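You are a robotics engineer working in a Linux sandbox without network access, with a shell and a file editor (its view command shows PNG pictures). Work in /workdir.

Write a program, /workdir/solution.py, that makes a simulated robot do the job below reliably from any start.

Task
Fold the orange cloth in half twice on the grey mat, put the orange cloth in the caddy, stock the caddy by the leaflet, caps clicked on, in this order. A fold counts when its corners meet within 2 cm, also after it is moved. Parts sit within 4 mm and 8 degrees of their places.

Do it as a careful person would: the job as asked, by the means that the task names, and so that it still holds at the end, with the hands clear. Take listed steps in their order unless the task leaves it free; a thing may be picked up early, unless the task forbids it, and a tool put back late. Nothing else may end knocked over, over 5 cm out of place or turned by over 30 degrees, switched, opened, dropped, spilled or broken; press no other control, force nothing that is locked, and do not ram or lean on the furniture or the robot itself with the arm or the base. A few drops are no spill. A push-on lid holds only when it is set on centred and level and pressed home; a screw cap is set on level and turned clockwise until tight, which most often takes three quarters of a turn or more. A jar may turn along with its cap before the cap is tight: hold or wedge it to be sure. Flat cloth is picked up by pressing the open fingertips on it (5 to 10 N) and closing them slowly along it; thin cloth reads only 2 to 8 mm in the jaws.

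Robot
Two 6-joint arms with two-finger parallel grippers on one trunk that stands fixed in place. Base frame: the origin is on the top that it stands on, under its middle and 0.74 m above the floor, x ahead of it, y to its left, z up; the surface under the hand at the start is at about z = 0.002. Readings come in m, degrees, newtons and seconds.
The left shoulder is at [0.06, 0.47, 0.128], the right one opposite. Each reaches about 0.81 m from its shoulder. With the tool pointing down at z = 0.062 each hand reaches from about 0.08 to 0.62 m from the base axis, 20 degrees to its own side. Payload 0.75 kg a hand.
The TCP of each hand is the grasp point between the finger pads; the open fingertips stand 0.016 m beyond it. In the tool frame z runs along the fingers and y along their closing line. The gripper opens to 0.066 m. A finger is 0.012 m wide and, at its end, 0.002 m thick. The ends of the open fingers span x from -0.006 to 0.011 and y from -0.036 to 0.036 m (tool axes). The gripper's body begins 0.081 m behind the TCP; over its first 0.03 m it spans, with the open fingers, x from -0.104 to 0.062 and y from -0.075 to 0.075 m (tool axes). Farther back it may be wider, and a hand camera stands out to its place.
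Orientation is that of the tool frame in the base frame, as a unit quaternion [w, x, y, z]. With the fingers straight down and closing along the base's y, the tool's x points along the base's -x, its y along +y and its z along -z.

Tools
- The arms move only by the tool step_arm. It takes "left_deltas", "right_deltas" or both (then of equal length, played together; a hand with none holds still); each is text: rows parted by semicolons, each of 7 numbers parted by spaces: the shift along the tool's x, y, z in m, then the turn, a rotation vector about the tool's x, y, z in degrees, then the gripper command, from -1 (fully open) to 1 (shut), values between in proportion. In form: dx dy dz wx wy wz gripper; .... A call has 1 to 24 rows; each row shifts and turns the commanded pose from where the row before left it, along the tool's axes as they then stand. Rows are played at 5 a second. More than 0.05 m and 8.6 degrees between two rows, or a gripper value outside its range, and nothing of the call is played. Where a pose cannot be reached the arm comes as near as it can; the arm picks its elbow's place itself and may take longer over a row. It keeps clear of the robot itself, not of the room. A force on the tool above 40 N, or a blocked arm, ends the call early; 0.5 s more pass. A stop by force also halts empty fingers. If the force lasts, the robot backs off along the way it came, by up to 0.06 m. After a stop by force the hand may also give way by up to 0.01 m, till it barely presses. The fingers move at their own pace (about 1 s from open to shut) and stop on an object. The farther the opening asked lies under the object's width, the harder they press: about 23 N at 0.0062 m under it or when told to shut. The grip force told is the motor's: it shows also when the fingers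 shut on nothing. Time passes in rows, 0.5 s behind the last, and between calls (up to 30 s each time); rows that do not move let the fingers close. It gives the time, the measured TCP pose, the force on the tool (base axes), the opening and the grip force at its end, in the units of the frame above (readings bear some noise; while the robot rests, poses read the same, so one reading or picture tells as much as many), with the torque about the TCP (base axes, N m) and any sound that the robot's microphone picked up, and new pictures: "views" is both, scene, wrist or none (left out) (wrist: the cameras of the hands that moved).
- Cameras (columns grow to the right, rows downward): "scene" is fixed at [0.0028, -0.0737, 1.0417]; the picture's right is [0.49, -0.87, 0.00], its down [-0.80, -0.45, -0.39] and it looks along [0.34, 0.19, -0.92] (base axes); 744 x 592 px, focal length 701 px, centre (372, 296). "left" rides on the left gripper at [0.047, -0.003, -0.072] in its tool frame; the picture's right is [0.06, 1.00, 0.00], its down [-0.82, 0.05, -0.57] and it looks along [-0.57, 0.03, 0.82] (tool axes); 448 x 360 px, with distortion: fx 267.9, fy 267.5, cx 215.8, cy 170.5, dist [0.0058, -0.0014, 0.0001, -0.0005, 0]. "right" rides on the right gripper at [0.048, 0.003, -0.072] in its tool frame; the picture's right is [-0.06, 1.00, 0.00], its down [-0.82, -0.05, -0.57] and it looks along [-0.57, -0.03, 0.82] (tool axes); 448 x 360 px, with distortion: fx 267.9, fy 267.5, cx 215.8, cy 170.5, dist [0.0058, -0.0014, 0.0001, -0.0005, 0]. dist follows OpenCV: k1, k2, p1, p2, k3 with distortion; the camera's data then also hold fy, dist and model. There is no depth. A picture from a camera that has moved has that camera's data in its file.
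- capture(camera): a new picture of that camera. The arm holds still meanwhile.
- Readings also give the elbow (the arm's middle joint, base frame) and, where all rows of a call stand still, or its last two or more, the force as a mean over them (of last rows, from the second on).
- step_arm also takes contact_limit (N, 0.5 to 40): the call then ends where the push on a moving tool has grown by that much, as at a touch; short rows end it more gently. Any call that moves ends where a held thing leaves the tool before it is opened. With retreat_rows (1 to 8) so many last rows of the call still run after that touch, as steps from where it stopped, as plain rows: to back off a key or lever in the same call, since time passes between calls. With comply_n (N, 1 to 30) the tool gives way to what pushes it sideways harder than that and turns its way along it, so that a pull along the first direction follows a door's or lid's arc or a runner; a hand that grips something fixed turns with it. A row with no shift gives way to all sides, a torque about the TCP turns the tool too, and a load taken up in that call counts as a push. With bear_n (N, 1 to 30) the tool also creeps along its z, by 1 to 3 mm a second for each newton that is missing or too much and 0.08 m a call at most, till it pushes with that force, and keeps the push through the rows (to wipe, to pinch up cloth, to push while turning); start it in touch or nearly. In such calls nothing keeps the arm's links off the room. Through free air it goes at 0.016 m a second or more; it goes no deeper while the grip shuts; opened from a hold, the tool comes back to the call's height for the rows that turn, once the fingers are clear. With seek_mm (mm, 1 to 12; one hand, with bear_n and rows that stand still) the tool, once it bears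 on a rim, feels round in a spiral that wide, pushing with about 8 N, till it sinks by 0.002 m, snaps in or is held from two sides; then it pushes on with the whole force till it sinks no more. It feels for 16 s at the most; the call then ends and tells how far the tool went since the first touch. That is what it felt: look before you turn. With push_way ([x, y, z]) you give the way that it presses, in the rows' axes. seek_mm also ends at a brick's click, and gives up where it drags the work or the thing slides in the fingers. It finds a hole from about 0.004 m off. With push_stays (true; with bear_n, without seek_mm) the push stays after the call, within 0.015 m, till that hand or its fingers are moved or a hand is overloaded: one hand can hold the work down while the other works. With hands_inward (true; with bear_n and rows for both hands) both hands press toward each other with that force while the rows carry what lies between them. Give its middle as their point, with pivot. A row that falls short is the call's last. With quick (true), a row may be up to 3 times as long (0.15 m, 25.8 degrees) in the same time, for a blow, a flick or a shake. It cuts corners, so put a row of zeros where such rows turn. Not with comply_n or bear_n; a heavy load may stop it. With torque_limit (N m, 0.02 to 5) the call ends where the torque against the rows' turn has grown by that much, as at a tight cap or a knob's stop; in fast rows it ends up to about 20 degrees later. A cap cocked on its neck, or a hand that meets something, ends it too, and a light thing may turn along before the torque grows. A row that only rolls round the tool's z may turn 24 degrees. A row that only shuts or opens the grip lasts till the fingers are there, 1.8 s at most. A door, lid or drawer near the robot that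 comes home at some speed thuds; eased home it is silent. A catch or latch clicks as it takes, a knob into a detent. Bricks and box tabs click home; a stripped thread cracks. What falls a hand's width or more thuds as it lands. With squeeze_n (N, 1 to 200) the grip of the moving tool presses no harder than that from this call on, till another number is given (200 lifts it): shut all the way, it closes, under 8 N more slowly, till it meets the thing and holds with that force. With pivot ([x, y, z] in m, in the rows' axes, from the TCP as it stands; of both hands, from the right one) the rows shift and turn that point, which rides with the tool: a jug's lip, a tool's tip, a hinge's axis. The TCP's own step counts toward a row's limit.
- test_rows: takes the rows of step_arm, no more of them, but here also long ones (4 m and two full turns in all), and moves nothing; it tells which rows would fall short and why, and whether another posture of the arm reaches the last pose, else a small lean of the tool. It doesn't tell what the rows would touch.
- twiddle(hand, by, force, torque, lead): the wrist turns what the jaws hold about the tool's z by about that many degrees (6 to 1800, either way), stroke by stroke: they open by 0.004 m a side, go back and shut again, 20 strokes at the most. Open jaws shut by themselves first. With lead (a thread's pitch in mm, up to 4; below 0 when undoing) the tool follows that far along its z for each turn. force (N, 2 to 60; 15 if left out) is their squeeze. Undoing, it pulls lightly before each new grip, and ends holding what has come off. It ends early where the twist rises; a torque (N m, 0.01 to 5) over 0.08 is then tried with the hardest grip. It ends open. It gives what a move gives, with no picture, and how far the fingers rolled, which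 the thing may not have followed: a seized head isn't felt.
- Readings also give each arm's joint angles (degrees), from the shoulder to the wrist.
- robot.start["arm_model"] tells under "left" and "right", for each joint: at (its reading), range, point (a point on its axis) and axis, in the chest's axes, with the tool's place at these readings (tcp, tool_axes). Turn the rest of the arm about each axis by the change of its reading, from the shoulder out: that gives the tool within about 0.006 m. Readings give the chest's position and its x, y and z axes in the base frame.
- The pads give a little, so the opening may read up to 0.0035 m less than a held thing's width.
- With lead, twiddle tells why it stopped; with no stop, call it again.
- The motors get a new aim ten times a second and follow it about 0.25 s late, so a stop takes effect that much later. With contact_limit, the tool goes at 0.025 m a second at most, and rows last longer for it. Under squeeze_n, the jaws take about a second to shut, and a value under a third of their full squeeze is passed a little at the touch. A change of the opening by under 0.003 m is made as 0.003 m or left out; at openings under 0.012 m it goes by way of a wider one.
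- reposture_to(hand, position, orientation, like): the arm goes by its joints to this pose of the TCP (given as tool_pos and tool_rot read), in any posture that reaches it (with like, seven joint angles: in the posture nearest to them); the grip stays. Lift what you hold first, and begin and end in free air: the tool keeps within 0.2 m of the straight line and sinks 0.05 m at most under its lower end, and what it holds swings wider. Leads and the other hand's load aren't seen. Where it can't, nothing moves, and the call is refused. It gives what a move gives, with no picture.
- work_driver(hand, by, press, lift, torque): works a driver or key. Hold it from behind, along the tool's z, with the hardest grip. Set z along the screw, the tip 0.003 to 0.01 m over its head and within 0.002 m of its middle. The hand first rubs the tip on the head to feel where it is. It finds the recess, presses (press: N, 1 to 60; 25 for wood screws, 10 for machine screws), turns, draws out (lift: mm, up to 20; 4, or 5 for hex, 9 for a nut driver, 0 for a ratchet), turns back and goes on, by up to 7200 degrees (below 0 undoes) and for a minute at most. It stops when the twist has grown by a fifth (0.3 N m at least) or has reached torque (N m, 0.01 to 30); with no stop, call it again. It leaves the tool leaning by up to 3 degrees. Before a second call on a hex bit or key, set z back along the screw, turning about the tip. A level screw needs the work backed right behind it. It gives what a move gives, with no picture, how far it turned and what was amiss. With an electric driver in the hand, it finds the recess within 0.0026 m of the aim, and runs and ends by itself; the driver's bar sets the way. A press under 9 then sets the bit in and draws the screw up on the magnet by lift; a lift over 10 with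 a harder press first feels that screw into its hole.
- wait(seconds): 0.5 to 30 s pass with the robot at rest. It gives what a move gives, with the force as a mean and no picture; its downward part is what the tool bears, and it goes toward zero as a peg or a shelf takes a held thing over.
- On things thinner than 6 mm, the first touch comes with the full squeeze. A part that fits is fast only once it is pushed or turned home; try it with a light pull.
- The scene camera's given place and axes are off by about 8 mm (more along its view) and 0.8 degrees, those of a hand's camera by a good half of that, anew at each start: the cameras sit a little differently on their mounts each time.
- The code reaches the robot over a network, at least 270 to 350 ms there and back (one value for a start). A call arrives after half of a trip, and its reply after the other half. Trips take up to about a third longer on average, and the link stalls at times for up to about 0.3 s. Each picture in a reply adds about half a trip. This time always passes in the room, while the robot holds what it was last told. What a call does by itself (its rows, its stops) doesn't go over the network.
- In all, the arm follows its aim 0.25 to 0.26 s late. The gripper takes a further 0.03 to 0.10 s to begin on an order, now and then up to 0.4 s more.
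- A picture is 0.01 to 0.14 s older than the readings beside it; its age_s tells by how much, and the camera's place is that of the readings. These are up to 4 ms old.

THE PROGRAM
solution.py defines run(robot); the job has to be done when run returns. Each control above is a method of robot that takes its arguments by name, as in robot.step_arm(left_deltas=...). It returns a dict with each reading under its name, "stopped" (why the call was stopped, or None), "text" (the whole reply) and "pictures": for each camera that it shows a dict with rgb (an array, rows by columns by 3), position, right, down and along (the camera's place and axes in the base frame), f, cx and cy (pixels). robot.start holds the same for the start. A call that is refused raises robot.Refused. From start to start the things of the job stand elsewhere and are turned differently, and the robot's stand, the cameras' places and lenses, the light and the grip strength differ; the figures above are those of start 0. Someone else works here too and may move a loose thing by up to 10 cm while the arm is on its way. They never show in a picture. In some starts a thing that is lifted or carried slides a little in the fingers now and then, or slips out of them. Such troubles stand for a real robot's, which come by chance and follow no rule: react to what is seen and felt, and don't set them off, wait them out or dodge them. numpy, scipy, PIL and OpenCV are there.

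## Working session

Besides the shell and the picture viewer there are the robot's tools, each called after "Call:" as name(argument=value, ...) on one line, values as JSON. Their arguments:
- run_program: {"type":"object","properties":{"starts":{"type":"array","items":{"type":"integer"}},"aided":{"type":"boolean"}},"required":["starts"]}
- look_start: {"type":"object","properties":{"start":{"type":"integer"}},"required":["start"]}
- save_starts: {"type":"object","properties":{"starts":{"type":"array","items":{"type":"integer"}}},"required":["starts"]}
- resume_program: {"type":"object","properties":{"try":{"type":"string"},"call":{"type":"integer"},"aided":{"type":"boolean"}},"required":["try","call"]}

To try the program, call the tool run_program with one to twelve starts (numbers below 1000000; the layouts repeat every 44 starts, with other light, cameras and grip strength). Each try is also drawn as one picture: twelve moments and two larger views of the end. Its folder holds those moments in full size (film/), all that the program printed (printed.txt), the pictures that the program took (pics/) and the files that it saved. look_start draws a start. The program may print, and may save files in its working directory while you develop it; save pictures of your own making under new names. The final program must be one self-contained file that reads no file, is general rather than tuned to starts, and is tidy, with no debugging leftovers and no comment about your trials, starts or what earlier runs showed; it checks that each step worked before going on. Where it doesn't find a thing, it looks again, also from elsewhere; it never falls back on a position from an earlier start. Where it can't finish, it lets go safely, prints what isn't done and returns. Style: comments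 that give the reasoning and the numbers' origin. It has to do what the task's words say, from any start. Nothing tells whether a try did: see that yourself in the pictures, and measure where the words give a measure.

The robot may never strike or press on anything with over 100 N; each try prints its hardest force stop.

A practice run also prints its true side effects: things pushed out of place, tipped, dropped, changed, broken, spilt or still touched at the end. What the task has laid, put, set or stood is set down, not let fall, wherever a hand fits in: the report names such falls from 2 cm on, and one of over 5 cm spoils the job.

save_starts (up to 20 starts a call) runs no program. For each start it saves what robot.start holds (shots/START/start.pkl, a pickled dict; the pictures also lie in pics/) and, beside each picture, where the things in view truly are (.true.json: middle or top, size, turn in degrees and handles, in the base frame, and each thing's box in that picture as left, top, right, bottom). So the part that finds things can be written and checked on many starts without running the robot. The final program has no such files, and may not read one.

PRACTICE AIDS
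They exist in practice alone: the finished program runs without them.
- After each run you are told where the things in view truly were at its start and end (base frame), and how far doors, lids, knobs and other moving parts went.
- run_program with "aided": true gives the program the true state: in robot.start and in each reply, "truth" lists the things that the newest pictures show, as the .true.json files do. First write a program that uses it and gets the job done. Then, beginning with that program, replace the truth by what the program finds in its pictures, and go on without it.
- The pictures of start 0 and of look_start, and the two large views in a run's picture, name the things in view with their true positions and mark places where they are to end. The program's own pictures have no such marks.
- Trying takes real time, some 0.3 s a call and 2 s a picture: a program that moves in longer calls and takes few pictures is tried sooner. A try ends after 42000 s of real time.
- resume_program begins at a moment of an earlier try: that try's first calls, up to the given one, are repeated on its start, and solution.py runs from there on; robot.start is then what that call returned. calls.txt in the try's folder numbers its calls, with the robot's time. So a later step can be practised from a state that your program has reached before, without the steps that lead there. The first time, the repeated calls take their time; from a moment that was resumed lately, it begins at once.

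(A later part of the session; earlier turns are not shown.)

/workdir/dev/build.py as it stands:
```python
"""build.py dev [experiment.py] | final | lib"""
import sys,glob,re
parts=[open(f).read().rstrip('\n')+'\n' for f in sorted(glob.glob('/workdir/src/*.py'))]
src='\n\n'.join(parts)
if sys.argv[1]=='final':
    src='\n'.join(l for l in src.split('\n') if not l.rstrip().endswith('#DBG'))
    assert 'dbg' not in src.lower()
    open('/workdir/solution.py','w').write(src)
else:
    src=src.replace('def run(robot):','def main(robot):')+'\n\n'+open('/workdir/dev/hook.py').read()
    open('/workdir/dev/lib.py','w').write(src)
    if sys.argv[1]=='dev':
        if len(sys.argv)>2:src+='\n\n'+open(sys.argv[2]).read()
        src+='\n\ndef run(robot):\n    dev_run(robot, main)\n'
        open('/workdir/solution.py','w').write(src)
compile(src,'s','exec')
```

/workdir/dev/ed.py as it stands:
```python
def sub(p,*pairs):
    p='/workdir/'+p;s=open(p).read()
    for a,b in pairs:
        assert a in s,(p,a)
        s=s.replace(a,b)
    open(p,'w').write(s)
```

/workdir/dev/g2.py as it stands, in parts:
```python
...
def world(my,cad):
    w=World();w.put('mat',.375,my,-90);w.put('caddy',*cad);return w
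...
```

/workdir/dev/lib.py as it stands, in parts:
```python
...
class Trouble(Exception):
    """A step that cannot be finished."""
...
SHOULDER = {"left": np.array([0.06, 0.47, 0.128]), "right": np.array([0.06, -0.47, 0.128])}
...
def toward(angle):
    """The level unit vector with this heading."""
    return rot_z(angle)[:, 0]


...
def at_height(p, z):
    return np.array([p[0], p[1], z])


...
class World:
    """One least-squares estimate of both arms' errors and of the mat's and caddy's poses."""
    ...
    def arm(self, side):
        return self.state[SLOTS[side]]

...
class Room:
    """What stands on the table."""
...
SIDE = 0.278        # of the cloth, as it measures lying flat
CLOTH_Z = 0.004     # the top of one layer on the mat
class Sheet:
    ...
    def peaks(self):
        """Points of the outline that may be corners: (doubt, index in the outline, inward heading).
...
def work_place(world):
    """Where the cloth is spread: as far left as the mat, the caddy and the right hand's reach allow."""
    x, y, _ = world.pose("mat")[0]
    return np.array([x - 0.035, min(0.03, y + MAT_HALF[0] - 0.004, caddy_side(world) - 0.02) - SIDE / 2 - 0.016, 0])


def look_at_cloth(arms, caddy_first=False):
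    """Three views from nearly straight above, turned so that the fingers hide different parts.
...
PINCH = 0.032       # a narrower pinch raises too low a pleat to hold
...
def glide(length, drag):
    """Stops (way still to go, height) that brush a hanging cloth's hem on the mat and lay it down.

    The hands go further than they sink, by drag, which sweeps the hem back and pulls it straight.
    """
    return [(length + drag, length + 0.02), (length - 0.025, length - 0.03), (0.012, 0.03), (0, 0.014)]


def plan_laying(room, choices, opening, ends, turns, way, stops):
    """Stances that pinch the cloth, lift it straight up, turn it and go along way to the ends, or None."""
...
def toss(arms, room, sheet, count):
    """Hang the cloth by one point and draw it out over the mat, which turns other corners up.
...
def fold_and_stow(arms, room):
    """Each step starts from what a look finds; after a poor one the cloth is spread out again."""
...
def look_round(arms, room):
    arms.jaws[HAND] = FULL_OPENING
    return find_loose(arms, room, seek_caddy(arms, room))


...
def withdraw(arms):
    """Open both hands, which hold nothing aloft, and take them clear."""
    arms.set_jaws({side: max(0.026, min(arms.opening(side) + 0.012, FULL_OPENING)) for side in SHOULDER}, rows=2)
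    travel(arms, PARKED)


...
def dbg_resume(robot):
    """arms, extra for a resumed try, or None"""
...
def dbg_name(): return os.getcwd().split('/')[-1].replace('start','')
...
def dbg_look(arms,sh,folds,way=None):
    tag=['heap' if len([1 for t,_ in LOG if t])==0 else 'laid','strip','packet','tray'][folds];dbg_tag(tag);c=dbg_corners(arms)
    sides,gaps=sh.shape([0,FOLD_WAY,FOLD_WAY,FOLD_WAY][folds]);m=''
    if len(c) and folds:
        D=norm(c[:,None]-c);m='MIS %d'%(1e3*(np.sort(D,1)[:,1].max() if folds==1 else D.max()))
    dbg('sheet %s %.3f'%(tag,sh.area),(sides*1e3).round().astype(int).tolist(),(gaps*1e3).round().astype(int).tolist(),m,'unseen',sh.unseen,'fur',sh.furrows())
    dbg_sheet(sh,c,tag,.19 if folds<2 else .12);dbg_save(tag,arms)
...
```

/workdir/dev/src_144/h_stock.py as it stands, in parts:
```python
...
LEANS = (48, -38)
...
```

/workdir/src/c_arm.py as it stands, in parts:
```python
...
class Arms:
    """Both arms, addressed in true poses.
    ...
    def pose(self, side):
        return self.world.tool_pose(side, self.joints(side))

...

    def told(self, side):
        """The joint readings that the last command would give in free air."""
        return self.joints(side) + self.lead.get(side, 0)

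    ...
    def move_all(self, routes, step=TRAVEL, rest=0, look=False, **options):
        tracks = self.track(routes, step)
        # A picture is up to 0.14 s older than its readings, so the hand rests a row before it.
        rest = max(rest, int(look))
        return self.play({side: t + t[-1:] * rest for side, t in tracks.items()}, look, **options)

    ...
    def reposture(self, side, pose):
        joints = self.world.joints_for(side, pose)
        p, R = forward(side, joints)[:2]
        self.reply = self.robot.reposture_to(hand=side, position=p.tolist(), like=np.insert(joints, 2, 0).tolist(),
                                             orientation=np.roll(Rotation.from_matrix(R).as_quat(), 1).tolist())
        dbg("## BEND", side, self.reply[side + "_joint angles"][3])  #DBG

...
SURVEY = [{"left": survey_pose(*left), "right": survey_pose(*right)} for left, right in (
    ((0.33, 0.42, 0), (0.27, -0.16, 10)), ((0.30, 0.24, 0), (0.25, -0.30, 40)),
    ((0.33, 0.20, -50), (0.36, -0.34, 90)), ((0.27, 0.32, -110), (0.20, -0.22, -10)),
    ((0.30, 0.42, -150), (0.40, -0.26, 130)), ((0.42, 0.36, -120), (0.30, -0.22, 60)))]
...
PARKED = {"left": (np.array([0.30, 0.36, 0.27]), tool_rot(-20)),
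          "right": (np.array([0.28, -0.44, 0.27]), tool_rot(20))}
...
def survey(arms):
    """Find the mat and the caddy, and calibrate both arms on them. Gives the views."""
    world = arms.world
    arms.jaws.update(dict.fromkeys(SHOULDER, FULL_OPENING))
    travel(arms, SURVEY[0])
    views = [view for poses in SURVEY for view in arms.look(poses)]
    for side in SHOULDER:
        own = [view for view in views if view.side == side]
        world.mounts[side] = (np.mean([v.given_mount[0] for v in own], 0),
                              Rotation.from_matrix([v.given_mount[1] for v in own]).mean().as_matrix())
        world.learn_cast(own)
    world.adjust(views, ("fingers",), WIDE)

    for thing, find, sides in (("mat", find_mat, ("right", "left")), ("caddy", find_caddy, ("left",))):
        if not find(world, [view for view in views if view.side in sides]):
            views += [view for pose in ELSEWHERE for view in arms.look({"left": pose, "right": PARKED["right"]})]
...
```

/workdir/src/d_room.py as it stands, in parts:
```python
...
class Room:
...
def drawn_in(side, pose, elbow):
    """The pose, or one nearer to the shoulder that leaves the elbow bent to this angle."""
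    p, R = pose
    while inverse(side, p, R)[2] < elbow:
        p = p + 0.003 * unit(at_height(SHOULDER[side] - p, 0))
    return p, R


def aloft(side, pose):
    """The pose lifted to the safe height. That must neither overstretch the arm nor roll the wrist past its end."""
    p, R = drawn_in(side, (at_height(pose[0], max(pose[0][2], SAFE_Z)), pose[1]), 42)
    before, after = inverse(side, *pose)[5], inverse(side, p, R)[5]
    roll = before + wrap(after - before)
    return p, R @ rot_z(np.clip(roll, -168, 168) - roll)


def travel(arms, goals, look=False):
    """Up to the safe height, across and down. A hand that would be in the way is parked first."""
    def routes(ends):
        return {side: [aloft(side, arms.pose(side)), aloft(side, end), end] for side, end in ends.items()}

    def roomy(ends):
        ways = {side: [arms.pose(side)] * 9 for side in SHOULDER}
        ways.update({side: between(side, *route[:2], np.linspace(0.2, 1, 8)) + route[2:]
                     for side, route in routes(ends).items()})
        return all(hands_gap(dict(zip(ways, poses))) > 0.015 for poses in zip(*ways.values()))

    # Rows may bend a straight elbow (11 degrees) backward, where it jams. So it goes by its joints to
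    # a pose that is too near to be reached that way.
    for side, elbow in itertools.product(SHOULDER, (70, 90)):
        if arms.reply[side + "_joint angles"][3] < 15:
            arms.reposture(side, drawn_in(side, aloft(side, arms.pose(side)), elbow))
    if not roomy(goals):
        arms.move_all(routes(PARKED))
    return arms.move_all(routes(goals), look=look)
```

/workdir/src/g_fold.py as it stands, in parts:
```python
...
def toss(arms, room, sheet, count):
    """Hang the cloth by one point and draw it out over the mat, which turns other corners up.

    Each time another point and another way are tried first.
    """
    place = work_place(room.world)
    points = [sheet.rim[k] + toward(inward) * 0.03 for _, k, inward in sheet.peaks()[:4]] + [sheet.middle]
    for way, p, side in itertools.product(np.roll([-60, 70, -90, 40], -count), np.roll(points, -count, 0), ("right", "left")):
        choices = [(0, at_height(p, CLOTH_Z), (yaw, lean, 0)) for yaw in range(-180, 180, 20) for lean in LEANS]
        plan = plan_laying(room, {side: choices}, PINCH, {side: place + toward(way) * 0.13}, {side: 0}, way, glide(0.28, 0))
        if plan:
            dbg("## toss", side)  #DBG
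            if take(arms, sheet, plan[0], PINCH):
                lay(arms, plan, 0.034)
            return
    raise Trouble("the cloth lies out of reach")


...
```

```bash
cd /workdir; python - <<'E'
import sys; sys.path.insert(0,'dev')
from ed import sub
sub('src/d_room.py',('''    # Rows may bend a straight elbow (11 degrees) backward, where it jams. So it goes by its joints to
    # a pose that is too near to be reached that way.
    for side, elbow in itertools.product(SHOULDER, (70, 90)):
        if arms.reply[side + "_joint angles"][3] < 15:
            arms.reposture(side, drawn_in(side, aloft(side, arms.pose(side)), elbow))
    if not roomy(goals):
        arms.move_all(routes(PARKED))
    return arms.move_all(routes(goals), look=look)
''','''    # A straight elbow may bend backward till the arm is blocked. From there it can go by its joints
    # to a pose that is too near to be reached that way.
    for _ in range(3):
        for side in arms.straight():
            arms.reposture(side, drawn_in(side, aloft(side, arms.pose(side)), 90))
        if not roomy(goals):
            arms.move_all(routes(PARKED))
        arrived = arms.move_all(routes(goals), look=look)
        if not arms.straight():
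            break
    return arrived
'''))
sub('src/c_arm.py',('''    def told(self, side):''','''    def straight(self):
        """The arms whose elbow is about straight, which reads 11 degrees, or bent backward."""
        return [side for side in SHOULDER if self.reply[side + "_joint angles"][3] < 15]

    def told(self, side):'''),
('''    travel(arms, SURVEY[0])
''','''    travel(arms, SURVEY[0])
    if arms.straight():
        raise Trouble("an elbow is stuck")
'''))
E
cat > dev/x54.py <<'E'
def main(robot):
    arms = Arms(robot, World()); survey(arms)
    for s in SHOULDER: print(s, np.round(arms.world.arm(s), 1))
    print([l for l in open('dbg.txt') if 'BEND' in l])
E
python dev/build.py dev dev/x54.py; for s in 90 97 98; do echo == $s; grep -n -A400 '## tray' runs/148_start$s/dbg.txt | grep -E 'plan|toss|STOP|sheet|Trouble' | cut -c1-170 | awk '{c[$0]++} NR<8' ; grep -c "^plan" runs/148_start$s/dbg.txt; done; cat src/f_sheet.py
```

```text
== 90
462-sheet tray 0.259 [142, 146, 134, 142] [5, 2, 6, 6] MIS 15 unseen 0 fur 0
465-## STOP the cloth does not lie as it should
474-plan [{'l': [384, 133, -180, 0, 0]}, {'l': [384, 133, -180, -10, 15]}, {'l': [260, 5, -180, -5, 30]}, {'l': [272, -17, -180, -5, 30]}, None, None]
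475-plan [{'l': [384, 133, 0, 0, 0]}, {'l': [384, 133, 0, 15, -15]}, {'l': [260, 5, 0, 10, -30]}, {'l': [272, -17, 0, 10, -30]}, {'l': [394, -227, -24, 45, -45]}, None]
476-plan [{'l': [477, 140, -180, 0, 0]}, {'l': [477, 140, -180, -30, 15]}, {'l': [260, 5, -180, -30, 15]}, {'l': [272, -17, -180, -30, 15]}, None, None]
477-plan [{'l': [477, 140, 0, 5, 0]}, {'l': [477, 140, 0, 30, -15]}, {'l': [260, 5, 0, 30, -15]}, {'l': [272, -17, 0, 30, -15]}, {'l': [394, -227, -24, 45, -45]}, None]
478-plan [{'l': [426, 182, -120, 0, 0]}, {'l': [426, 182, -120, 5, 15]}, {'l': [260, 5, -120, 5, 30]}, {'l': [272, -17, -120, 5, 30]}, {'l': [394, -227, -96, 45, 45]}, No
35
== 97
431-sheet tray 0.262 [142, 142, 141, 142] [2, 4, 4, 6] MIS 15 unseen 0 fur 0
434-## STOP the cloth does not lie as it should
443-plan [{'l': [496, 297, -180, 0, 0]}, {'l': [496, 297, -180, -20, 0]}, {'l': [265, 5, -180, -30, 15]}, {'l': [277, -17, -180, -30, 15]}, None, None]
444-plan [{'l': [496, 297, 0, 5, 0]}, {'l': [496, 297, 0, 15, -15]}, {'l': [265, 5, 0, 10, -30]}, {'l': [277, -17, 0, 10, -30]}, None, None]
445-plan [{'l': [515, 189, -180, -10, 0]}, {'l': [515, 189, -180, -30, 15]}, {'l': [265, 5, -180, -30, 15]}, {'l': [277, -17, -180, -30, 15]}, None, None]
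446-plan [{'l': [515, 189, 0, 20, 0]}, {'l': [515, 189, 0, 30, -15]}, {'l': [265, 5, 0, 30, -15]}, {'l': [277, -17, 0, 30, -15]}, None, None]
447-plan [{'l': [394, 255, -40, -20, 0]}, {'l': [394, 255, -40, 5, 0]}, {'l': [265, 5, -40, 25, -15]}, {'l': [277, -17, -40, 25, -15]}, None, None]
51
== 98
398-sheet tray 0.261 [143, 142, 138, 141] [3, 3, 3, 2] MIS 12 unseen 0 fur 0
401-## STOP the cloth does not lie as it should
410-plan [{'l': [407, 180, -180, 0, 0]}, {'l': [407, 180, -180, -10, 15]}, {'l': [268, 5, -180, -5, 30]}, {'l': [281, -17, -180, -5, 30]}, None, None]
411-plan [{'l': [407, 180, 0, 0, 0]}, {'l': [407, 180, 0, 10, -15]}, {'l': [268, 5, 0, 5, -30]}, {'l': [281, -17, 0, 5, -30]}, None, None]
412-plan [{'l': [405, 182, 0, 0, 0]}, {'l': [405, 182, 0, 10, -15]}, {'l': [268, 5, 0, 5, -30]}, {'l': [281, -17, 0, 5, -30]}, None, None]
413-plan [{'l': [405, 182, -180, 0, 0]}, {'l': [405, 182, -180, -5, 15]}, {'l': [268, 5, -180, -5, 30]}, {'l': [281, -17, -180, -5, 30]}, None, None]
414-plan [{'l': [499, 186, -180, 0, 0]}, {'l': [499, 186, -180, -25, 15]}, {'l': [268, 5, -180, -30, 15]}, {'l': [281, -17, -180, -30, 15]}, None, None]
43
# ---------------------------------------------------------------------------------------------
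# Seeing the cloth
# ---------------------------------------------------------------------------------------------

SIDE = 0.278        # of the cloth, as it measures lying flat
CLOTH_Z = 0.004     # the top of one layer on the mat


class Sheet:
    """The cloth's outline as the views show it at the height of an edge that lies on the mat."""

    @classmethod
    def seen_in(cls, views, middle, z=CLOTH_Z):
        """The largest orange thing round this place, or None."""
        grid = Map(middle - 0.36, middle + 0.36, 0.001)
        seen = [view.sees(grid.points(z)) for view in views]
        share, light = (sum(grid.warp(view, image, z)[0] * own for view, image, own in zip(views, images, seen))
                        / np.maximum(np.sum(seen, 0), 1)
                        for images in ([view.orange() for view in views], [view.light for view in views]))
        found = blobs(share > 0.5, 5000)
        dbg_views(views)  #DBG
        return cls(grid, ndimage.binary_fill_holes(found[0]), share, light, np.any(seen, 0)) if found else None

    def __init__(self, grid, mask, share, light, seen):
        self.grid, self.mask, self.share, self.light, self.seen = grid, mask, share, light, seen
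        self.unseen = np.sum(grow(mask, 3) & ~seen)
        self.area = self.mask.sum() * self.grid.cell ** 2 / SIDE ** 2
        self.middle = self.grid.to_table(np.argwhere(self.mask).mean(0)[::-1], 0)
        rim = max(cv2.findContours(self.mask.astype(np.uint8), cv2.RETR_EXTERNAL, cv2.CHAIN_APPROX_NONE)[0], key=len)
        self.yaw = cv2.minAreaRect(rim)[2]
        # The outline runs anticlockwise, with a point for each mm.
        rim = ndimage.gaussian_filter1d(rim[::-1, 0].astype(float), 1, 0, mode="wrap")
        run = np.r_[0, np.cumsum(norm(np.diff(rim, axis=0)))]
        self.rim = self.grid.to_table(np.stack([np.interp(np.arange(run[-1]), run, c) for c in rim.T], 1), 0)

    def taut(self):
        """The same with its hollows bridged, as where a hem bows up between its corners."""
        hull = cv2.convexHull(cv2.findNonZero(self.mask.astype(np.uint8)))
        mask = cv2.fillConvexPoly(np.zeros(self.mask.shape, np.uint8), hull, 1) > 0
        return Sheet(self.grid, mask, self.share, self.light, self.seen)

    def furrows(self):
        """The square mm of dark lines on its face, as a wavy or tangled top layer casts them."""
        face = ndimage.distance_transform_edt(self.mask) > 18     # the layers' own edges lie nearer to the outline
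        return np.sum((ndimage.grey_closing(self.light, 15) - self.light)[face] > 0.15)

    def border(self, way):
        """The straight line along the side that faces about this way, as (point, outward heading)."""
        way += wrap(self.yaw - way, 90)
        offsets = self.rim - self.middle
        out, along = offsets @ toward(way), offsets @ toward(way + 90)
        keep = (out > 0) & (np.abs(along) < 0.75 * np.abs(along).max())
        fit = least_squares(lambda line: line[0] + line[1] * along[keep] - out[keep], [np.median(out[keep]), 0],
                            loss="cauchy", f_scale=0.001).x
        return self.middle + toward(way) * fit[0], way - np.degrees(np.arctan(fit[1]))

    def frame(self, way):
        """Where the four borders meet, anticlockwise from the corner ahead and to the left."""
        lines = [self.border(way + 90 * k) for k in range(4)]
        normals = np.array([toward(h)[:2] for _, h in lines])
        reach = np.array([p @ toward(h) for p, h in lines])
        return np.array([at_height(np.linalg.solve(normals[[k, k - 3]], reach[[k, k - 3]]), 0) for k in range(4)])

    def shape(self, way):
        """The frame's sides, and how far each of its corners lies off the outline."""
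        frame = self.frame(way)
        return norm(frame - np.roll(frame, -1, 0)), np.array([norm(self.nearest(p) - p) for p in frame])

    def shift_in(self, view, near):
        """How a close view has the straight edge at this place shifted, or None if it is not there."""
        along = unit(np.roll(self.rim, -3, 0) - np.roll(self.rim, 3, 0))
        points = self.rim + UP * CLOTH_Z
        keep = np.flatnonzero((norm(self.rim - at_height(near, 0)) < 0.05) & view.sees(points))[::2]
        points, outward = points[keep], np.cross(along[keep], UP)
        i, found, _ = view.find_edges(points, along[keep], outward, -view.tealness, 18, 0.15)
        beyond = ((view.on_plane(found, CLOTH_Z) - points[i]) * outward[i]).sum(1)
        if len(i) == 0 or np.sum(np.abs(beyond - np.median(beyond)) < 0.003) < 0.35 * len(keep):
            return None
        dbg("shift %.1f" % (np.median(beyond) * 1e3), np.sum(np.abs(beyond - np.median(beyond)) < 0.003), len(keep))  #DBG
        return unit(outward.sum(0)) * np.median(beyond)

    def still_in(self, view, near):
        """Whether a close view has most of the cloth round this place where it was."""
        points = self.grid.points(CLOTH_Z)[::2, ::2]
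        inside = grow(self.mask, -5)[::2, ::2] & (norm(points - near) < 0.035) & view.sees(points)
        orange = sample(view.orange(), view.pixels(points[inside]), 0, False) > 0
        dbg("still", orange.sum(), inside.sum())  #DBG
        return orange.sum() >= 0.6 * inside.sum()

    def nearest(self, p):
        return self.rim[np.argmin(norm(self.rim - at_height(p, 0)))]

    def edge(self, p, way):
        """Where a line from p leaves the cloth, as a mean over the width of a pinch."""
        offsets = self.rim - at_height(p, 0)
        near = (np.abs(offsets @ toward(way + 90)) < 0.016) & (offsets @ toward(way) > 0)
        return at_height(p, 0) + toward(way) * np.median(offsets[near] @ toward(way))

    def peaks(self):
        """Points of the outline that may be corners: (doubt, index in the outline, inward heading).

        A corner that lies free is sharp, square and at the same place in all views; the end of a
        fold is blunter, and as it stands higher the views disagree about it.
        """
        def chords(mm):
            return [unit(np.roll(self.rim, -sign * mm, 0) - self.rim) for sign in (1, -1)]

        def angles(mm):
            ahead, behind = chords(mm)
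            return np.degrees(np.arctan2(np.cross(ahead, behind)[:, 2], (ahead * behind).sum(1))) % 360

        fine, mid, coarse = angles(5), angles(11), angles(22)
        disputed = ndimage.uniform_filter(4 * self.share * (1 - self.share), 21)
        result = []
        for k in np.flatnonzero((mid == ndimage.minimum_filter1d(mid, 31, mode="wrap")) & (mid < 145)):
            doubt = max(0, fine[k] - 105) + abs(mid[k] - 92) / 2 + abs(coarse[k] - 88) / 2
            doubt += 200 * sample(disputed, self.grid.to_cells(self.rim[k:k + 1]))[0]
            result.append((doubt, k, heading(sum(chords(22))[k])))
        return sorted(result)

    def hems(self):
        """Pairs of peaks that may be the ends of one hem, as (doubt, [(corner, along the hem, across it)] * 2).

        Between neighbouring corners the outline is no longer than the hem and winds little; on
        its way to the opposite corner it has to get round a third one.
        """
        ways = np.roll(self.rim, -8, 0) - np.roll(self.rim, 8, 0)
        ways = np.degrees(np.arctan2(ways[:, 1], ways[:, 0]))
        winding = np.abs(wrap(np.roll(ways, -1) - ways))
        result = []
        for (doubt, i, inward), (other_doubt, j, other_inward) in itertools.permutations(self.peaks()[:8], 2):
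            between_them = np.arange(i, i + (j - i) % len(self.rim)) % len(self.rim)
            chord = self.rim[j] - self.rim[i]
            if 0.1 < norm(chord) < SIDE + 0.012 and len(between_them) < 0.55 * len(self.rim):
                ends = (self.rim[i], inward - 45, inward + 45), (self.rim[j], other_inward + 45, other_inward - 45)
                askew = abs(wrap(ends[0][1] - heading(chord))) + abs(wrap(ends[1][1] - heading(-chord)))
                doubts = (doubt, other_doubt, askew / 6, winding[between_them[18:-18]].sum() / 5,
                          max(0, len(between_them) - 1000 * SIDE) / 2, 300 * max(0, 0.18 - norm(chord)))
                dbg_hem(ends, doubts)  #DBG
                result.append((sum(doubts), ends))
        return sorted(result, key=lambda hem: hem[0])


def caddy_side(world):
    """How far right the caddy reaches."""
    return world.point("caddy", box_points(BLOCK[0], TRAY[1], 1))[:, 1].min()


def work_place(world):
    """Where the cloth is spread: as far left as the mat, the caddy and the right hand's reach allow."""
    x, y, _ = world.pose("mat")[0]
    return np.array([x - 0.035, min(0.03, y + MAT_HALF[0] - 0.004, caddy_side(world) - 0.02) - SIDE / 2 - 0.016, 0])


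def look_at_cloth(arms, caddy_first=False):
    """Three views from nearly straight above, turned so that the fingers hide different parts.

    If they miss some of the cloth, more are added from round about.
    """
    arms.jaws.update(dict.fromkeys(SHOULDER, FULL_OPENING))
    place, tray, views = work_place(arms.world), arms.world.point("caddy", TRAY_MIDDLE), []
    on_mat = [("right", place + [*offset, 0]) for offset in ((0.03, 0), (0.03, 0.1), (0, -0.12), (-0.08, 0.03))]
    at_caddy = [("left", tray + [*offset, 0]) for offset in ((0, 0), (-0.1, -0.08))]
    for side, target in at_caddy + on_mat if caddy_first else on_mat + at_caddy:
        others, fresh = {other: PARKED[other] for other in SHOULDER if other != side}, []
        for turn in (60, 0, -60):
            poses = (looking_at(target, heading(target - SHOULDER[side]) + turn, lean, 0.245) for lean in (-20, -10, 0))
            pose = next((pose for pose in poses if reachable(side, *pose)), None)
            if pose:
                travel(arms, {side: pose, **({} if fresh else others)}, look=True)
                fresh.append(arms.view(side))
        arms.world.adjust(fresh, ("mat", "caddy"), CLOSE)
        views += fresh
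        sheet = views and Sheet.seen_in(views, target)
        if sheet and sheet.unseen < 150:
            break
    if not sheet:
        raise Trouble("the cloth was not found")
    return sheet
```

Call:
run_program(starts=[105], aided=true)

```text
start 105: the program ran to its end; ended at 92 s after 28 calls; force stops 0; side effects: none; picture: runs/151_start105/film.png
truly, at the start (base frame, m): orange cloth middle [0.431, -0.144, 0.02], its own corners [[0.322, -0.104, 0.007], [0.384, -0.17, 0.003], [0.5, -0.24, 0.006], [0.483, -0.031, 0.004]], 35% lying open; grey mat top [0.375, -0.095, 0.002], turned -90.0 degrees; caddy top [0.446, 0.25, 0.004], turned -90.0 degrees; white spray bottle middle [0.24, 0.187, 0.048], turned -80.0 degrees; red air blower middle [0.48, 0.435, 0.059], turned -172.0 degrees; yellow swab tube middle [0.109, 0.022, 0.039], turned 126.0 degrees; green putty pot middle [0.256, 0.382, 0.022], turned 5.0 degrees; blue bottle cap middle [0.481, 0.493, 0.015], turned -103.0 degrees; black tube cap middle [0.356, 0.419, 0.009], turned -126.0 degrees; green pot lid middle [0.165, 0.356, 0.008], turned -104.0 degrees; teal cleaning caddy middle [0.415, 0.25, 0.017], turned -90.0 degrees; leaflet middle [0.644, 0.335, 0.133], turned -90.0 degrees
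truly, at the end (base frame, m): orange cloth middle [0.431, -0.144, 0.02], its own corners [[0.322, -0.104, 0.007], [0.384, -0.17, 0.003], [0.5, -0.24, 0.006], [0.483, -0.031, 0.004]], 35% lying open; grey mat top [0.375, -0.095, 0.002], turned -90.0 degrees; caddy top [0.446, 0.25, 0.004], turned -90.0 degrees; white spray bottle middle [0.24, 0.187, 0.048], turned -80.0 degrees; red air blower middle [0.48, 0.435, 0.059], turned -172.0 degrees; yellow swab tube middle [0.109, 0.022, 0.039], turned 126.0 degrees; green putty pot middle [0.256, 0.382, 0.022], turned 5.0 degrees; blue bottle cap middle [0.481, 0.493, 0.015], turned -103.0 degrees; black tube cap middle [0.356, 0.419, 0.009], turned -126.0 degrees; green pot lid middle [0.165, 0.356, 0.008], turned -104.0 degrees; red data plug middle [0.257, -0.495, 0.004], turned 90.0 degrees; yellow data plug middle [0.306, -0.495, 0.004], turned 90.0 degrees; red data lead middle [0.233, -0.403, 0.002]; yellow data lead middle [0.33, -0.403, 0.002]; yellow data plug middle [0.354, -0.495, 0.004], turned 90.0 degrees; blue data plug middle [0.403, -0.495, 0.004], turned 90.0 degrees
left [ 0.1  0.3 -0.2 -1.  -2.  -0.   0.  -0.   0.1  0.5 -0.1  0.1 -1.   3.6 -0.2 -0.4 -0.2  0.   4.7 -3.   3.2 -0.1  0.   0.2 -0.5]
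right [-1.2  0.2 -0.3  2.8  0.3  2.   0.  -0.   0.  -0.2  0.  -0.   1.4 -3.6  0.6  0.   0.  -0.  -4.8  4.   4.4  0.3  0.2 -0.2 -1. ]
['## BEND right 3.7\n', '## BEND right 90.5\n']
```

```bash
cd /workdir; python - <<'E'
import sys; sys.path.insert(0,'dev')
from ed import sub
sub('src/g_fold.py',('''    Each time another point and another way are tried first.
    """
    place = work_place(room.world)
    points = [sheet.rim[k] + toward(inward) * 0.03 for _, k, inward in sheet.peaks()[:4]] + [sheet.middle]
    for way, p, side in itertools.product(np.roll([-60, 70, -90, 40], -count), np.roll(points, -count, 0), ("right", "left")):
        choices = [(0, at_height(p, CLOTH_Z), (yaw, lean, 0)) for yaw in range(-180, 180, 20) for lean in LEANS]
        plan = plan_laying(room, {side: choices}, PINCH, {side: place + toward(way) * 0.13}, {side: 0}, way, glide(0.28, 0))
''','''    Each time another point and another way are tried first. The left hand, which alone reaches into
    the caddy, gets only half as far across the mat.
    """
    points = [sheet.rim[k] + toward(inward) * 0.03 for _, k, inward in sheet.peaks()[:4]] + [sheet.middle]
    for (side, share), way, p in itertools.product((("right", 1), ("left", 0.5)), np.roll([-60, 70, -90, 40], -count),
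                                                   np.roll(points, -count, 0)):
        choices = [(0, at_height(p, CLOTH_Z), (yaw, lean, 0)) for yaw in range(-180, 180, 20) for lean in LEANS]
        end = work_place(room.world) + toward(way) * (SIDE * share - 0.15)
        stops = [(back * share, z) for back, z in glide(SIDE, 0)]
        plan = plan_laying(room, {side: choices}, PINCH, {side: end}, {side: 0}, way, stops)
'''))
E
ls runs/148_start9{0,7,8}/state_tray*; cat dev/t10.py | head -30; cat src/h_stock.py
```

```text
runs/148_start90/state_tray_252.pkl
runs/148_start97/state_tray_244.pkl
runs/148_start98/state_tray_215.pkl
"""fold plans on the known layouts"""
import sys,json,os,time;sys.path.insert(0,'/workdir/dev')
from fake import *
import lib
OUT=[]
lib.dbg=lambda *a:OUT.append(a)
Sheet.shift_in=lambda *a:np.zeros(3);Sheet.still_in=lambda *a:True;Arms.view=lambda *a:None;lib.dbg_snap=lib.dbg_rel=lambda *a:None;lib.take=lambda *a,**k:False
def rect(c,way,l,w):
    g=Map(c-.36,c+.36,.001);P=g.points(0)-c;m=(np.abs(P@toward(way))<l/2)&(np.abs(P@toward(way+90))<w/2);return Sheet(g,m,m*1.,m*1.,m|True)
sh,w,r=sheet_at('065_start3','laid')
def layout(s):
    T={}
    for f in glob.glob(f'/workdir/shots/{s}/**/*.true.json',recursive=True):
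        d=json.load(open(f)); d=d if isinstance(d,list) else d.get('things',d)
        for t in d:T[t['name']]=t
    my={1:-.045}.get(s) or T.get('grey mat',{'top':[0,-.145]})['top'][1];c=T.get('teal cleaning caddy',{'centre':[.415,my+.345],'yaw':-90})
    if s==1:c={'centre':[.42,.26],'yaw':180}
    w.put('mat',.375,my,0);w.put('caddy',*c['centre'][:2],c['yaw']);room=Room(w);room.feet={n:at_height(T[t]['centre'],0) for n,t in SH.items()};return room
if __name__=='__main__':
  for s in eval(sys.argv[1]):
    room=layout(s);OUT.clear();t=time.time()
    try:fold_first(Arms(Fake(r),w),room,rect(work_place(w)+[.015,0,0],-4,.279,.279))
    except Trouble as e:print(s,e,[o[1:] for o in OUT][:60:4]);continue
    th=[o for o in OUT if o[0]=='theta'];P=[o for o in OUT if o[0]=='plan'][-1][1]
    print(s,'%.0fs'%(time.time()-t),len(th),*OUT[-1][1:],*th[-1][1:],'| L',*[p['l'][3:] for p in P[2:]],'R',P[-1]['r'][3:])
# ---------------------------------------------------------------------------------------------
# Stocking the caddy
# ---------------------------------------------------------------------------------------------

HAND = "left"       # the parts and the caddy stand on its side
# The leaflet's steps after the cloth: (part, socket, what it goes on, its foot's height on that).
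LEAFLET = (("bottle", 0, None, 0), ("blue cap", 0, "bottle", 0.072), ("blower", 1, None, 0),
           ("tube", 2, None, 0), ("black cap", 2, "tube", 0.068),
           ("pot", 3, None, 0), ("lid", 3, "pot", 0.036))
PADS = np.array([0.0, 0.0, 0.009])    # where the pads meet a part, in the tool frame


class Mishap(Exception):
    """The hand has lost its part or has met something."""


def left_view(arms, room, load=None):
    """The hand's picture, with a note of where parts cover it."""
    view = arms.view(HAND)
    view.covered = covers(view, room, room.feet)
    if load:
        view.covered |= load.part.cover(view, load.pose(view.tool))
    view.covered = grow(view.covered, 3)
    return view


def left_views(arms, room, poses, load=None):
    views = []
    for pose in poses:
        travel(arms, {HAND: pose}, look=True)
        views.append(left_view(arms, room, load))
    return views


def note_parts(room, views, names):
    """Find these parts anew, the striking ones first."""
    for name in names:
        room.feet.pop(name, None)
    for name in (name for name in PARTS if name in names):
        foot = find_part(room, name, views)
        if foot is not None:
            room.feet[name] = foot


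def find_loose(arms, room, views):
    """Find all loose parts in these views; for what stays missing, look from other sides."""
    loose = [name for name in PARTS if name not in room.stocked]
    note_parts(room, views, loose)
    missing = [name for name in loose if name not in room.feet]
    if missing:
        views = views + left_views(arms, room, ELSEWHERE)
        note_parts(room, views, missing)
    dbg("found", {n: (f[:2] * 1e3).round().astype(int).tolist() for n, f in room.feet.items()})  #DBG
    return views


def look_round(arms, room):
    arms.jaws[HAND] = FULL_OPENING
    return find_loose(arms, room, seek_caddy(arms, room))


def seek_caddy(arms, room, load=None):
    views = []
    for poses in ([pair[HAND] for pair in SURVEY], ELSEWHERE):
        views += left_views(arms, room, poses, load)
        if caddy_in_place(room.world, views) or find_caddy(room.world, views):
            return views
    raise Trouble("the caddy was not found")


def best_yaw(room, tip, opening, skip, wanted=0):
    """The turn of the upright hand that leaves it most room, as far as that matters."""
    outward = heading(tip - SHOULDER[HAND])

    def cost(turn):
        poses = [tip_pose(at_height(tip, z), (outward + turn, 0, 0)) for z in (tip[2], SAFE_Z)]
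        return (abs(turn - wanted) / 20 + 3000 * max(0, 0.02 - room.clearance(poses[0], opening, skip))
                + max(strain(HAND, pose) for pose in poses))
    return outward + min(range(-150, 151, 10), key=cost)


def holds(arms, part):
    # The pads give by up to 0.0035 and the rubber bulb by some more.
    return arms.opening(HAND) > 2 * part.radius - 0.009


class Load:
    """A part in the fingers. own is its pose in the tool frame, with x toward the camera."""

    def __init__(self, arms, name, foot):
        self.arms, self.name, self.part, self.origin = arms, name, PARTS[name], foot
        p, R = arms.pose(HAND)
        self.own = R.T @ (foot - p) * [1, 0, 1], np.diag([1.0, -1.0, -1.0])
        self.grasped = self.own[0][0]

    def check(self):
        if not holds(self.arms, self.part):
            raise Mishap

    def pose(self, tool):
        return tool[0] + tool[1] @ self.own[0], tool[1] @ self.own[1]

    def height_over(self, place):
        return self.pose(self.arms.pose(HAND))[0][2] - place[2]

    def mend(self, tool, foot):
        """Take up where the foot was seen. The grasp explains 2 mm; for more it has swung on the pads."""
        own = (foot - tool[0]) @ tool[1]
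        swing = own[0] - np.clip(own[0], self.grasped - 0.002, self.grasped + 0.002)
        self.own = own, rot_y(np.degrees(swing / (own - PADS)[2])) @ np.diag([1.0, -1.0, -1.0])

    def tool_for(self, foot, yaw):
        """The tool pose that has the part upright with its foot here."""
        R = tool_rot(yaw)
        R = rot(np.degrees(np.cross(R @ self.own[1][:, 2], UP))) @ R
        return foot - R @ self.own[0], R


def descend(arms, pose, heights):
    """Down to the pose by stages. Each mends the last one's miss without turning a joint back."""
    return all(arms.move(HAND, (pose[0] + UP * h, pose[1]), step=0.012, rest=1) for h in heights)


def confirm(room, name, view):
    """The foot of a part as this view has it, if it stands about where it is expected, or None."""
    part, free, expected = PARTS[name], [unhidden(view, room, name)], room.parts()[name]
    pose = part.fit([view], upright(expected), STANDING, free)
    dbg("see", name, ((pose[0] - expected) * 1e3).round(1), np.round(part.likeness([view], pose, free)[0], 2)); dbg_part(view, [(name, pose)], "over " + name)  #DBG
    if part.likeness([view], pose, free)[0] > 0.4:
        return at_height(pose[0], expected[2])
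    room.misses.append((name, expected))
    return None


def pick_up(arms, room, name):
    """Take hold of a standing part from above. Gives its Load, or None if it has to be sought."""
    part = PARTS[name]
    opening = min(2 * part.radius + 0.018, FULL_OPENING)

    def over(height, back=0.0):
        return tip_pose(room.feet[name] - toward(yaw) * back + UP * height, (yaw, 0, 0))

    # Things get moved, so it and the tall parts round it are looked at before the hand goes down.
    yaw = best_yaw(room, room.feet[name] + UP * part.grip, opening, (name,))
    arms.jaws[HAND] = FULL_OPENING
    view, = left_views(arms, room, [over(0.18, 0.04)])
    for other in ("blower", "tube", "pot", "bottle"):
        found = find_part(room, other, [view]) if other in room.feet else None
        if found is not None and norm(found - room.feet[other]) > 0.015:
            return None
    found = confirm(room, name, view)
    if found is None:
        return None
    room.feet[name], arms.jaws[HAND] = found, opening
    if not arms.move(HAND, over(0.15), over(part.height + 0.012), look=True):
        return None
    found = confirm(room, name, arms.view(HAND))
    if found is None:
        return None
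    room.feet[name] = found
    if not descend(arms, over(part.grip), (0.008, 0)):
        return None
    arms.set_jaws({HAND: 0}, look=True, squeeze_n=part.squeeze)
    load = Load(arms, name, found)
    dbg("grip", name, arms.opening(HAND), arms.reply["left_grasp_force"], (load.own[0] * 1e3).round(1)); dbg_held(arms, load)  #DBG
    if not holds(arms, part):
        arms.set_jaws({HAND: opening})
        room.misses.append((name, found))
        return None
    del room.feet[name]
    return load


def arc_middle(view, centre, radius, image):
    """The middle of a level circle, from the falling edge along its side toward the camera, or None."""
    outward = np.array([toward(heading(view.at - centre) + a) for a in range(-64, 65, 8)])
    for span in (7, 4, 3):
        points = centre + radius * outward
        i, found, _ = view.find_edges(points, np.cross(UP, outward), outward, image, span, 0.25)
        if len(i) < 11:
            return None
        beyond = norm(view.on_plane(found, centre[2]) - centre) - radius
        fit = least_squares(lambda shift: outward[i, :2] @ shift - beyond, [0, 0], loss="cauchy", f_scale=3e-4)
        centre = centre + [*fit.x, 0]
    return centre


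def take_aim(arms, room, load, own, rim, skip, turn):
    """Bring a part over its place. Gives that place as the arm has to aim at it and the hand's yaw."""
    world, part = room.world, load.part
    for _ in range(3):
        yaw = best_yaw(room, world.point("caddy", own) + UP * (part.grip + 0.008), 2 * part.radius + 0.01, skip, turn)
        p, R = load.tool_for(world.point("caddy", own), yaw)
        view, = left_views(arms, room, [(at_height(p, SAFE_Z), R)], load)
        load.check()
        if caddy_in_place(world, [view]):
            break
        seek_caddy(arms, room, load)
    else:
        raise Trouble("the caddy does not stay in its place")
    p, R = load.tool_for(world.point("caddy", own), yaw)
    arms.move(HAND, (at_height(p, SAFE_Z), R), (p + UP * (rim + 0.018), R), look=True)
    load.check()
    view = left_view(arms, room, load)
    caddy_in_place(world, [view], CLOSE)
    return view.for_arm(world.point("caddy", own)), yaw


def feel_about(arms, load, aim, yaw, count, pitch):
    """Tool poses for so many tries round the aim, each with the part lifted clear over it first.

    The play of a fit is finer than the arm's aim. The tries follow a sunflower's spiral.
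    """
    for k in range(count):
        p, R = load.tool_for(aim + pitch * np.sqrt(k) * toward(137.5 * k), yaw)
        height = load.height_over(aim)
        if k:
            arms.push(HAND, shifted(arms, HAND, UP * 0.005), rows=2)
        arms.move(HAND, (p + UP * (height + (0.003 if k else -0.002)), R), rest=1)
        load.check()
        yield p, R


def sink(arms, load, aim, pose, heights):
    """Lower a part by stages for as long as it follows, so that it meets a rim with a few N only."""
    for height in heights:
        way = load.height_over(aim) - height
        if way > 0.002:
            arms.push(HAND, (pose[0] + UP * height, pose[1]), rows=2 + int(way / 0.006))
            dbg_at(arms, load, aim)  #DBG
        if load.height_over(aim) > height + 0.0025:
            return False
    return True


def set_in(arms, room, load, socket, aim, yaw, pitch):
    """One try at lowering a part into its socket, which leaves it half a mm of play all round."""
    # Held a little away from the camera, the foot leaves a dark gap to the socket's rim that shows where both are.
    for back in (0.002, 0.005):
        p, R = load.tool_for(aim + toward(yaw) * back, yaw)
        arms.move(HAND, (p + UP * (SOCKET_DEPTH + 0.012), R), (p + UP * (SOCKET_DEPTH + 0.006), R), step=0.006, look=True)
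        load.check()
        view = arms.view(HAND)
        mouth, foot = room.world.point("caddy", SOCKETS[socket]), load.pose(view.tool)[0]
        level = np.exp(view.light)
        level /= np.median(level[view.teal()])
        seen = arc_middle(view, mouth, SOCKET_RADII[socket], -level), arc_middle(view, foot, load.part.profile[0, 1], level)
        dbg("gap", [None if a is None else ((a - b) @ R * 1e3)[:2].round(1).tolist() for a, b in zip(seen, (mouth, foot))]); dbg_held(arms, load, SOCKETS[socket])  #DBG
        if all(middle is not None for middle in seen):
            aim = view.for_arm(seen[0] - UP * SOCKET_DEPTH)
            load.mend(view.tool, seen[1])
            break
    for p, R in feel_about(arms, load, aim, yaw, 5, pitch):
        if sink(arms, load, aim, (p, R), SOCKET_DEPTH - np.array([0.003, 0.007])):
            arms.push(HAND, (p, R), 3)
            dbg_at(arms, load, aim, 3)  #DBG
            # A part that has slid down between the fingers meets the floor that much sooner.
            if load.height_over(aim) < 0.008:
                return True
    return False


def press_on(arms, load, aim, yaw, rim, pitch):
    """One try at pressing a cap home, which is heard as a snap."""
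    descend(arms, load.tool_for(aim, yaw), (rim + 0.009, rim + 0.003))
    snaps = arms.snaps
    for k, (p, R) in enumerate(feel_about(arms, load, aim, yaw, 10, pitch)):
        # Half a mm off, a cap stops on the neck's bead, 4 to 9 mm high; much force there would twist it.
        # One that has slid in the fingers only seems to stop there, so a fair push is tried now and then.
        if sink(arms, load, aim, (p, R), (max(rim - 0.005, 0.004), 0.004, 0)) or k % 3 == 2:
            for force in (8, 13, 18, 23, 28, 33):
                short = load.height_over(aim)
                if arms.snaps > snaps or (short > 0.003 and force > 18):
                    break
                arms.push(HAND, (p + UP * short, R), force, 2)
                dbg_at(arms, load, aim, force)  #DBG
        if arms.snaps > snaps:
            return True
    return False


def put_in(arms, room, load, socket, under, seat):
    """Set a part in its socket or press a cap on. Says whether it got home."""
    part = load.part
    own = SOCKETS[socket] + UP * (seat - SOCKET_DEPTH)
    rim = PARTS[under].height - seat if under else SOCKET_DEPTH
    for pitch, turn in ((0.0007, 0), (0.001, -50)):     # another posture has other errors
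        aim, yaw = take_aim(arms, room, load, own, rim, (under,), turn)
        if under:
            home = press_on(arms, load, aim, yaw, rim, pitch)
        else:
            home = set_in(arms, room, load, socket, aim, yaw, pitch)
        arms.push(HAND, arms.pose(HAND), rows=2)
        if home:
            arms.set_jaws({HAND: 2 * part.radius + 0.01}, rows=2)
            room.stocked[load.name] = own
        arms.move(HAND, shifted(arms, HAND, UP * (part.height - part.grip + 0.02)), step=0.012)
        if home:
            return True
    return False


def put_back(arms, room, load):
    """Stand a part where it came from. A new grasp mends whatever it did in the fingers."""
    part = load.part
    opening = min(2 * part.radius + 0.018, FULL_OPENING)
    p, R = load.tool_for(load.origin, best_yaw(room, load.origin + UP * part.grip, opening, ()))
    travel(arms, {HAND: (p + UP * 0.015, R)})
    sink(arms, load, load.origin, (p, R), (0.008, 0.003, -0.002))
    arms.set_jaws({HAND: opening}, rows=4)
    room.feet[load.name] = load.origin
    arms.move(HAND, shifted(arms, HAND, UP * (part.height - part.grip + 0.02)), step=0.012)


# The hand can't lie flat on the table, so it turns a part by leaning from one side to the other. At these
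# leans its camera and its housing stay 0.01 over the top; by the last 4 degrees a part rights itself.
TURN_LEANS = (48, -38)
HINGE = np.array([0.002, 0.0, 0.009])     # the point between the pads that it leans about


def hinged(point, yaw, lean):
    R = tool_rot(yaw, lean)
    return point - R @ HINGE, R


def turning_place(room, near):
    """A spot and a yaw where there is room to lean both ways with a part. It shows best on the wood."""
    hand = np.vstack([BODY_POINTS[::3], finger_points(FULL_OPENING)[::9]])

    def off_mat(spot):
        return (np.abs(room.world.own("mat", spot)[:2]) - MAT_HALF).max()

    def cost(choice):
        spot, yaw = choice
        poses = [hinged(spot + UP * 0.01, yaw, lean) for lean in np.linspace(*TURN_LEANS, 5)]
        leaps = np.abs(np.diff([inverse(HAND, *pose) for pose in poses], axis=0))
        if leaps.max() > 45 or not all(reachable(HAND, *pose, margin=12) for pose in poses):
            return np.inf
        clear = min(room.distance(p + hand @ R.T).min() for p, R in poses)
        roomy = min(clear, 0.04) + min(room.distance(spot[None])[0], 0.09)
        return 0.1 * norm(spot - near) + 0.2 * (off_mat(spot) < 0) - roomy if clear > 0.008 else np.inf

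    spots = [np.array([x, y, 0]) for x in np.arange(0.02, 0.5, 0.04) for y in np.arange(-0.08, 0.6, 0.04)]
    spots = [spot for spot in spots if room.on_table(spot) and room.on_table(spot + [0, 0.07, 0])
             and min(room.distance(spot[None])[0], abs(off_mat(spot))) > 0.035]
    choice = min(itertools.product(spots, range(0, 360, 30)), key=cost, default=None)
    if choice is None or cost(choice) == np.inf:
        raise Trouble("there is no room to stand a fallen part up")
    return choice


def stand_up(arms, room, name, pose):
    """Stand up a part that lies on its side or stands on its head. Gives the spot where it then is."""
    part, axis = PARTS[name], pose[1][:, 2]
    loose = min(2 * part.radius + 0.014, FULL_OPENING)
    on_end, on_side = max(part.middle, 0.009), part.radius      # heights of the grip
    if axis[2] < -0.7:
        heights, yaws = (on_end, on_side, on_end), range(0, 360, 15)
    else:
        heights, yaws = (on_side, on_end), (heading(-axis), heading(axis))
    middle = at_height(pose[0] + axis * on_end, heights[0])

    def cost(angles):
        return (abs(angles[1]) / 2 + max(strain(HAND, hinged(middle + UP * h, *angles)) for h in (0, 0.05))
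                + 3000 * max(0, 0.01 - room.clearance(hinged(middle, *angles), loose)))

    yaw, lean = min(itertools.product(yaws, range(-30, 31, 10)), key=cost)
    if cost((yaw, lean)) > 150:
        raise Trouble(f"the {name} has fallen where the hand can't take it")
    # Swinging the tips forward raises the end that points ahead.
    first, last = TURN_LEANS[::-1] if toward(yaw) @ axis > 0.5 else TURN_LEANS
    spot, spot_yaw = turning_place(room, at_height(middle, 0))
    dbg("stand", name, len(heights), int(yaw), lean, first, spot, spot_yaw)  #DBG

    def at(height, lean):
        return hinged(spot + UP * height, spot_yaw, lean)

    def expect(done):
        if not done:
            arms.set_jaws({HAND: loose}, rows=2)
            raise Mishap

    def grip():
        expect(arms.set_jaws({HAND: 0}, squeeze_n=part.squeeze) and holds(arms, part))

    def set_down(height, lean):
        expect(descend(arms, at(height + 0.002, lean), (0.008, 0)) and holds(arms, part))
        arms.set_jaws({HAND: loose}, rows=4)

    arms.jaws[HAND] = loose
    expect(travel(arms, {HAND: hinged(middle + UP * 0.045, yaw, lean)}))
    expect(arms.move(HAND, hinged(middle, yaw, lean), step=0.005, rest=1, contact_limit=20))
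    grip()
    expect(travel(arms, {HAND: at(heights[0] + 0.03, lean)}))
    set_down(heights[0], lean)
    for before, after in itertools.pairwise(heights):
        # The loosened fingers keep it from rolling away while they go round it.
        expect(arms.move(HAND, *(at(before + 0.001, angle) for angle in np.linspace(lean, first, 9)[1:]), rest=1))
        grip()
        clear = np.hypot(on_end, on_side) + 0.012
        expect(arms.move(HAND, *(at(clear, angle) for angle in np.linspace(first, last, 9)), step=0.012))
        set_down(after, last)
        lean = last
    arms.move(HAND, shifted(arms, HAND, UP * (part.height - on_end + 0.03)), step=0.012)
    return spot


def look_closely(arms, room, place, turn):
    """Views from up to four sides, with the fingertips over all that is tall."""
    arms.jaws[HAND] = FULL_OPENING
    poses = check_poses(HAND, place + UP * 0.015, turn + np.array([-135, -45, 45, 135]), (-10,) * 4, 0.18)
    return left_views(arms, room, poses or check_poses(HAND, place, (-20, 20), (15, 15), 0.18))


def recover(arms, room, name, views, near, turn):
    """Find a part that may have fallen near this place, and leave it standing on its foot."""
    part = PARTS[name]
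    room.feet.pop(name, None)
    pose = find_fallen(room, name, views, near)[1]
    place = pose and at_height(pose[0] + pose[1][:, 2] * part.middle, 0)
    for _ in range(3 if pose else 0):      # which end of a lying cap is open shows only once it stands
        score, pose = find_fallen(room, name, look_closely(arms, room, place, turn), place, [place])
        dbg("fallen", name, place, round(score, 2), pose and pose[1][:, 2], dbg_truth(SH[name]))  #DBG
        if score < 0.15 * room.trust(name, place):
            break
        if pose[1][2, 2] > 0.7:
            room.feet[name] = at_height(pose[0], 0)
            return
        place, views = stand_up(arms, room, name, pose), []
    note_parts(room, views, [name])


def stock(arms, room, name, place):
    dbg_tag(name); dbg_save("pre" + name.replace(" ", ""), arms, feet=room.feet, stocked=room.stocked)  #DBG
    near, may_have_fallen = room.world.point("caddy", SOCKETS[0]), False
    for attempt in range(6):
        load = None
        try:
            if attempt or name not in room.feet:
                views = look_round(arms, room)
            if may_have_fallen or attempt > 1:
                recover(arms, room, name, views, at_height(near, 0), 30 * (attempt % 3 - 1))
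            if name not in room.feet:
                continue
            load = pick_up(arms, room, name)
            if load and put_in(arms, room, load, *place):
                dbg_result(arms, room, name)  #DBG
                return
            if load:
                put_back(arms, room, load)
        except Mishap:
            pass
        except Exception:
            if load:
                put_back(arms, room, load)
            raise
        near, may_have_fallen = arms.tip(HAND), bool(load)
        dbg_lost(arms, name, load)  #DBG
    raise Trouble(f"the {name} is not in its place")
```

```bash
cd /workdir; cat > dev/x55.py <<'E'
def main(robot):
    arms, extra = dbg_resume(robot); room=Room(arms.world)
    look_round(arms, room)
    toss(arms, room, look_at_cloth(arms), 0)
    sheet=look_at_cloth(arms); dbg_look(arms, sheet, 0)
    if '97' in dbg_name(): fold_and_stow(arms, room)
    withdraw(arms)
E
python dev/build.py dev dev/x55.py
```

```text
(no output)
```

Call:
resume_program(try="148_start97", call=244, aided=true)

```text
start 97: the program ran to its end; ended at 1505 s after 295 calls; force stops 2, the hardest at 40 N; side effects: none; picture: runs/152_start97/film.png
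truly, at the start (base frame, m): orange cloth middle [0.41, -0.216, 0.02], its own corners [[0.303, -0.185, 0.003], [0.367, -0.243, 0.003], [0.485, -0.309, 0.005], [0.464, -0.093, 0.004]], 38% lying open; grey mat top [0.375, -0.145, 0.002], turned -90.0 degrees; white spray bottle middle [0.407, 0.355, 0.048], turned -136.0 degrees; red air blower middle [0.172, 0.272, 0.059], turned 99.0 degrees; yellow swab tube middle [0.353, 0.356, 0.039], turned -154.0 degrees; green putty pot middle [0.201, 0.131, 0.022], turned -79.0 degrees; blue bottle cap middle [0.465, 0.422, 0.015], turned 59.0 degrees; black tube cap middle [0.233, 0.351, 0.009], turned -37.0 degrees; green pot lid middle [0.399, 0.429, 0.008], turned 110.0 degrees; teal cleaning caddy middle [0.415, 0.2, 0.017], turned -90.0 degrees; leaflet middle [0.65, 0.284, 0.133], turned -90.0 degrees
truly, at the end (base frame, m): orange cloth middle [0.446, 0.221, 0.009], its own corners [[0.388, 0.147, 0.009], [0.398, 0.158, 0.015], [0.391, 0.152, 0.021], [0.395, 0.143, 0.006]], 26% lying open; grey mat top [0.375, -0.145, 0.002], turned -90.0 degrees; caddy top [0.446, 0.2, 0.004], turned -90.0 degrees; white spray bottle middle [0.407, 0.355, 0.048], turned -136.0 degrees; red air blower middle [0.172, 0.272, 0.059], turned 99.0 degrees; yellow swab tube middle [0.353, 0.356, 0.039], turned -154.0 degrees; green putty pot middle [0.201, 0.131, 0.022], turned -79.0 degrees; blue bottle cap middle [0.465, 0.422, 0.015], turned 59.0 degrees; black tube cap middle [0.233, 0.351, 0.009], turned -37.0 degrees; green pot lid middle [0.399, 0.429, 0.008], turned 110.0 degrees; red data lead middle [0.233, -0.453, 0.002]; yellow data lead middle [0.33, -0.453, 0.002]; red data plug middle [0.257, -0.545, 0.004],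 turned 90.0 degrees; yellow data plug middle [0.306, -0.545, 0.004], turned 90.0 degrees; yellow data plug middle [0.354, -0.545, 0.004], turned 90.0 degrees; blue data lead middle [0.427, -0.453, 0.002]
```

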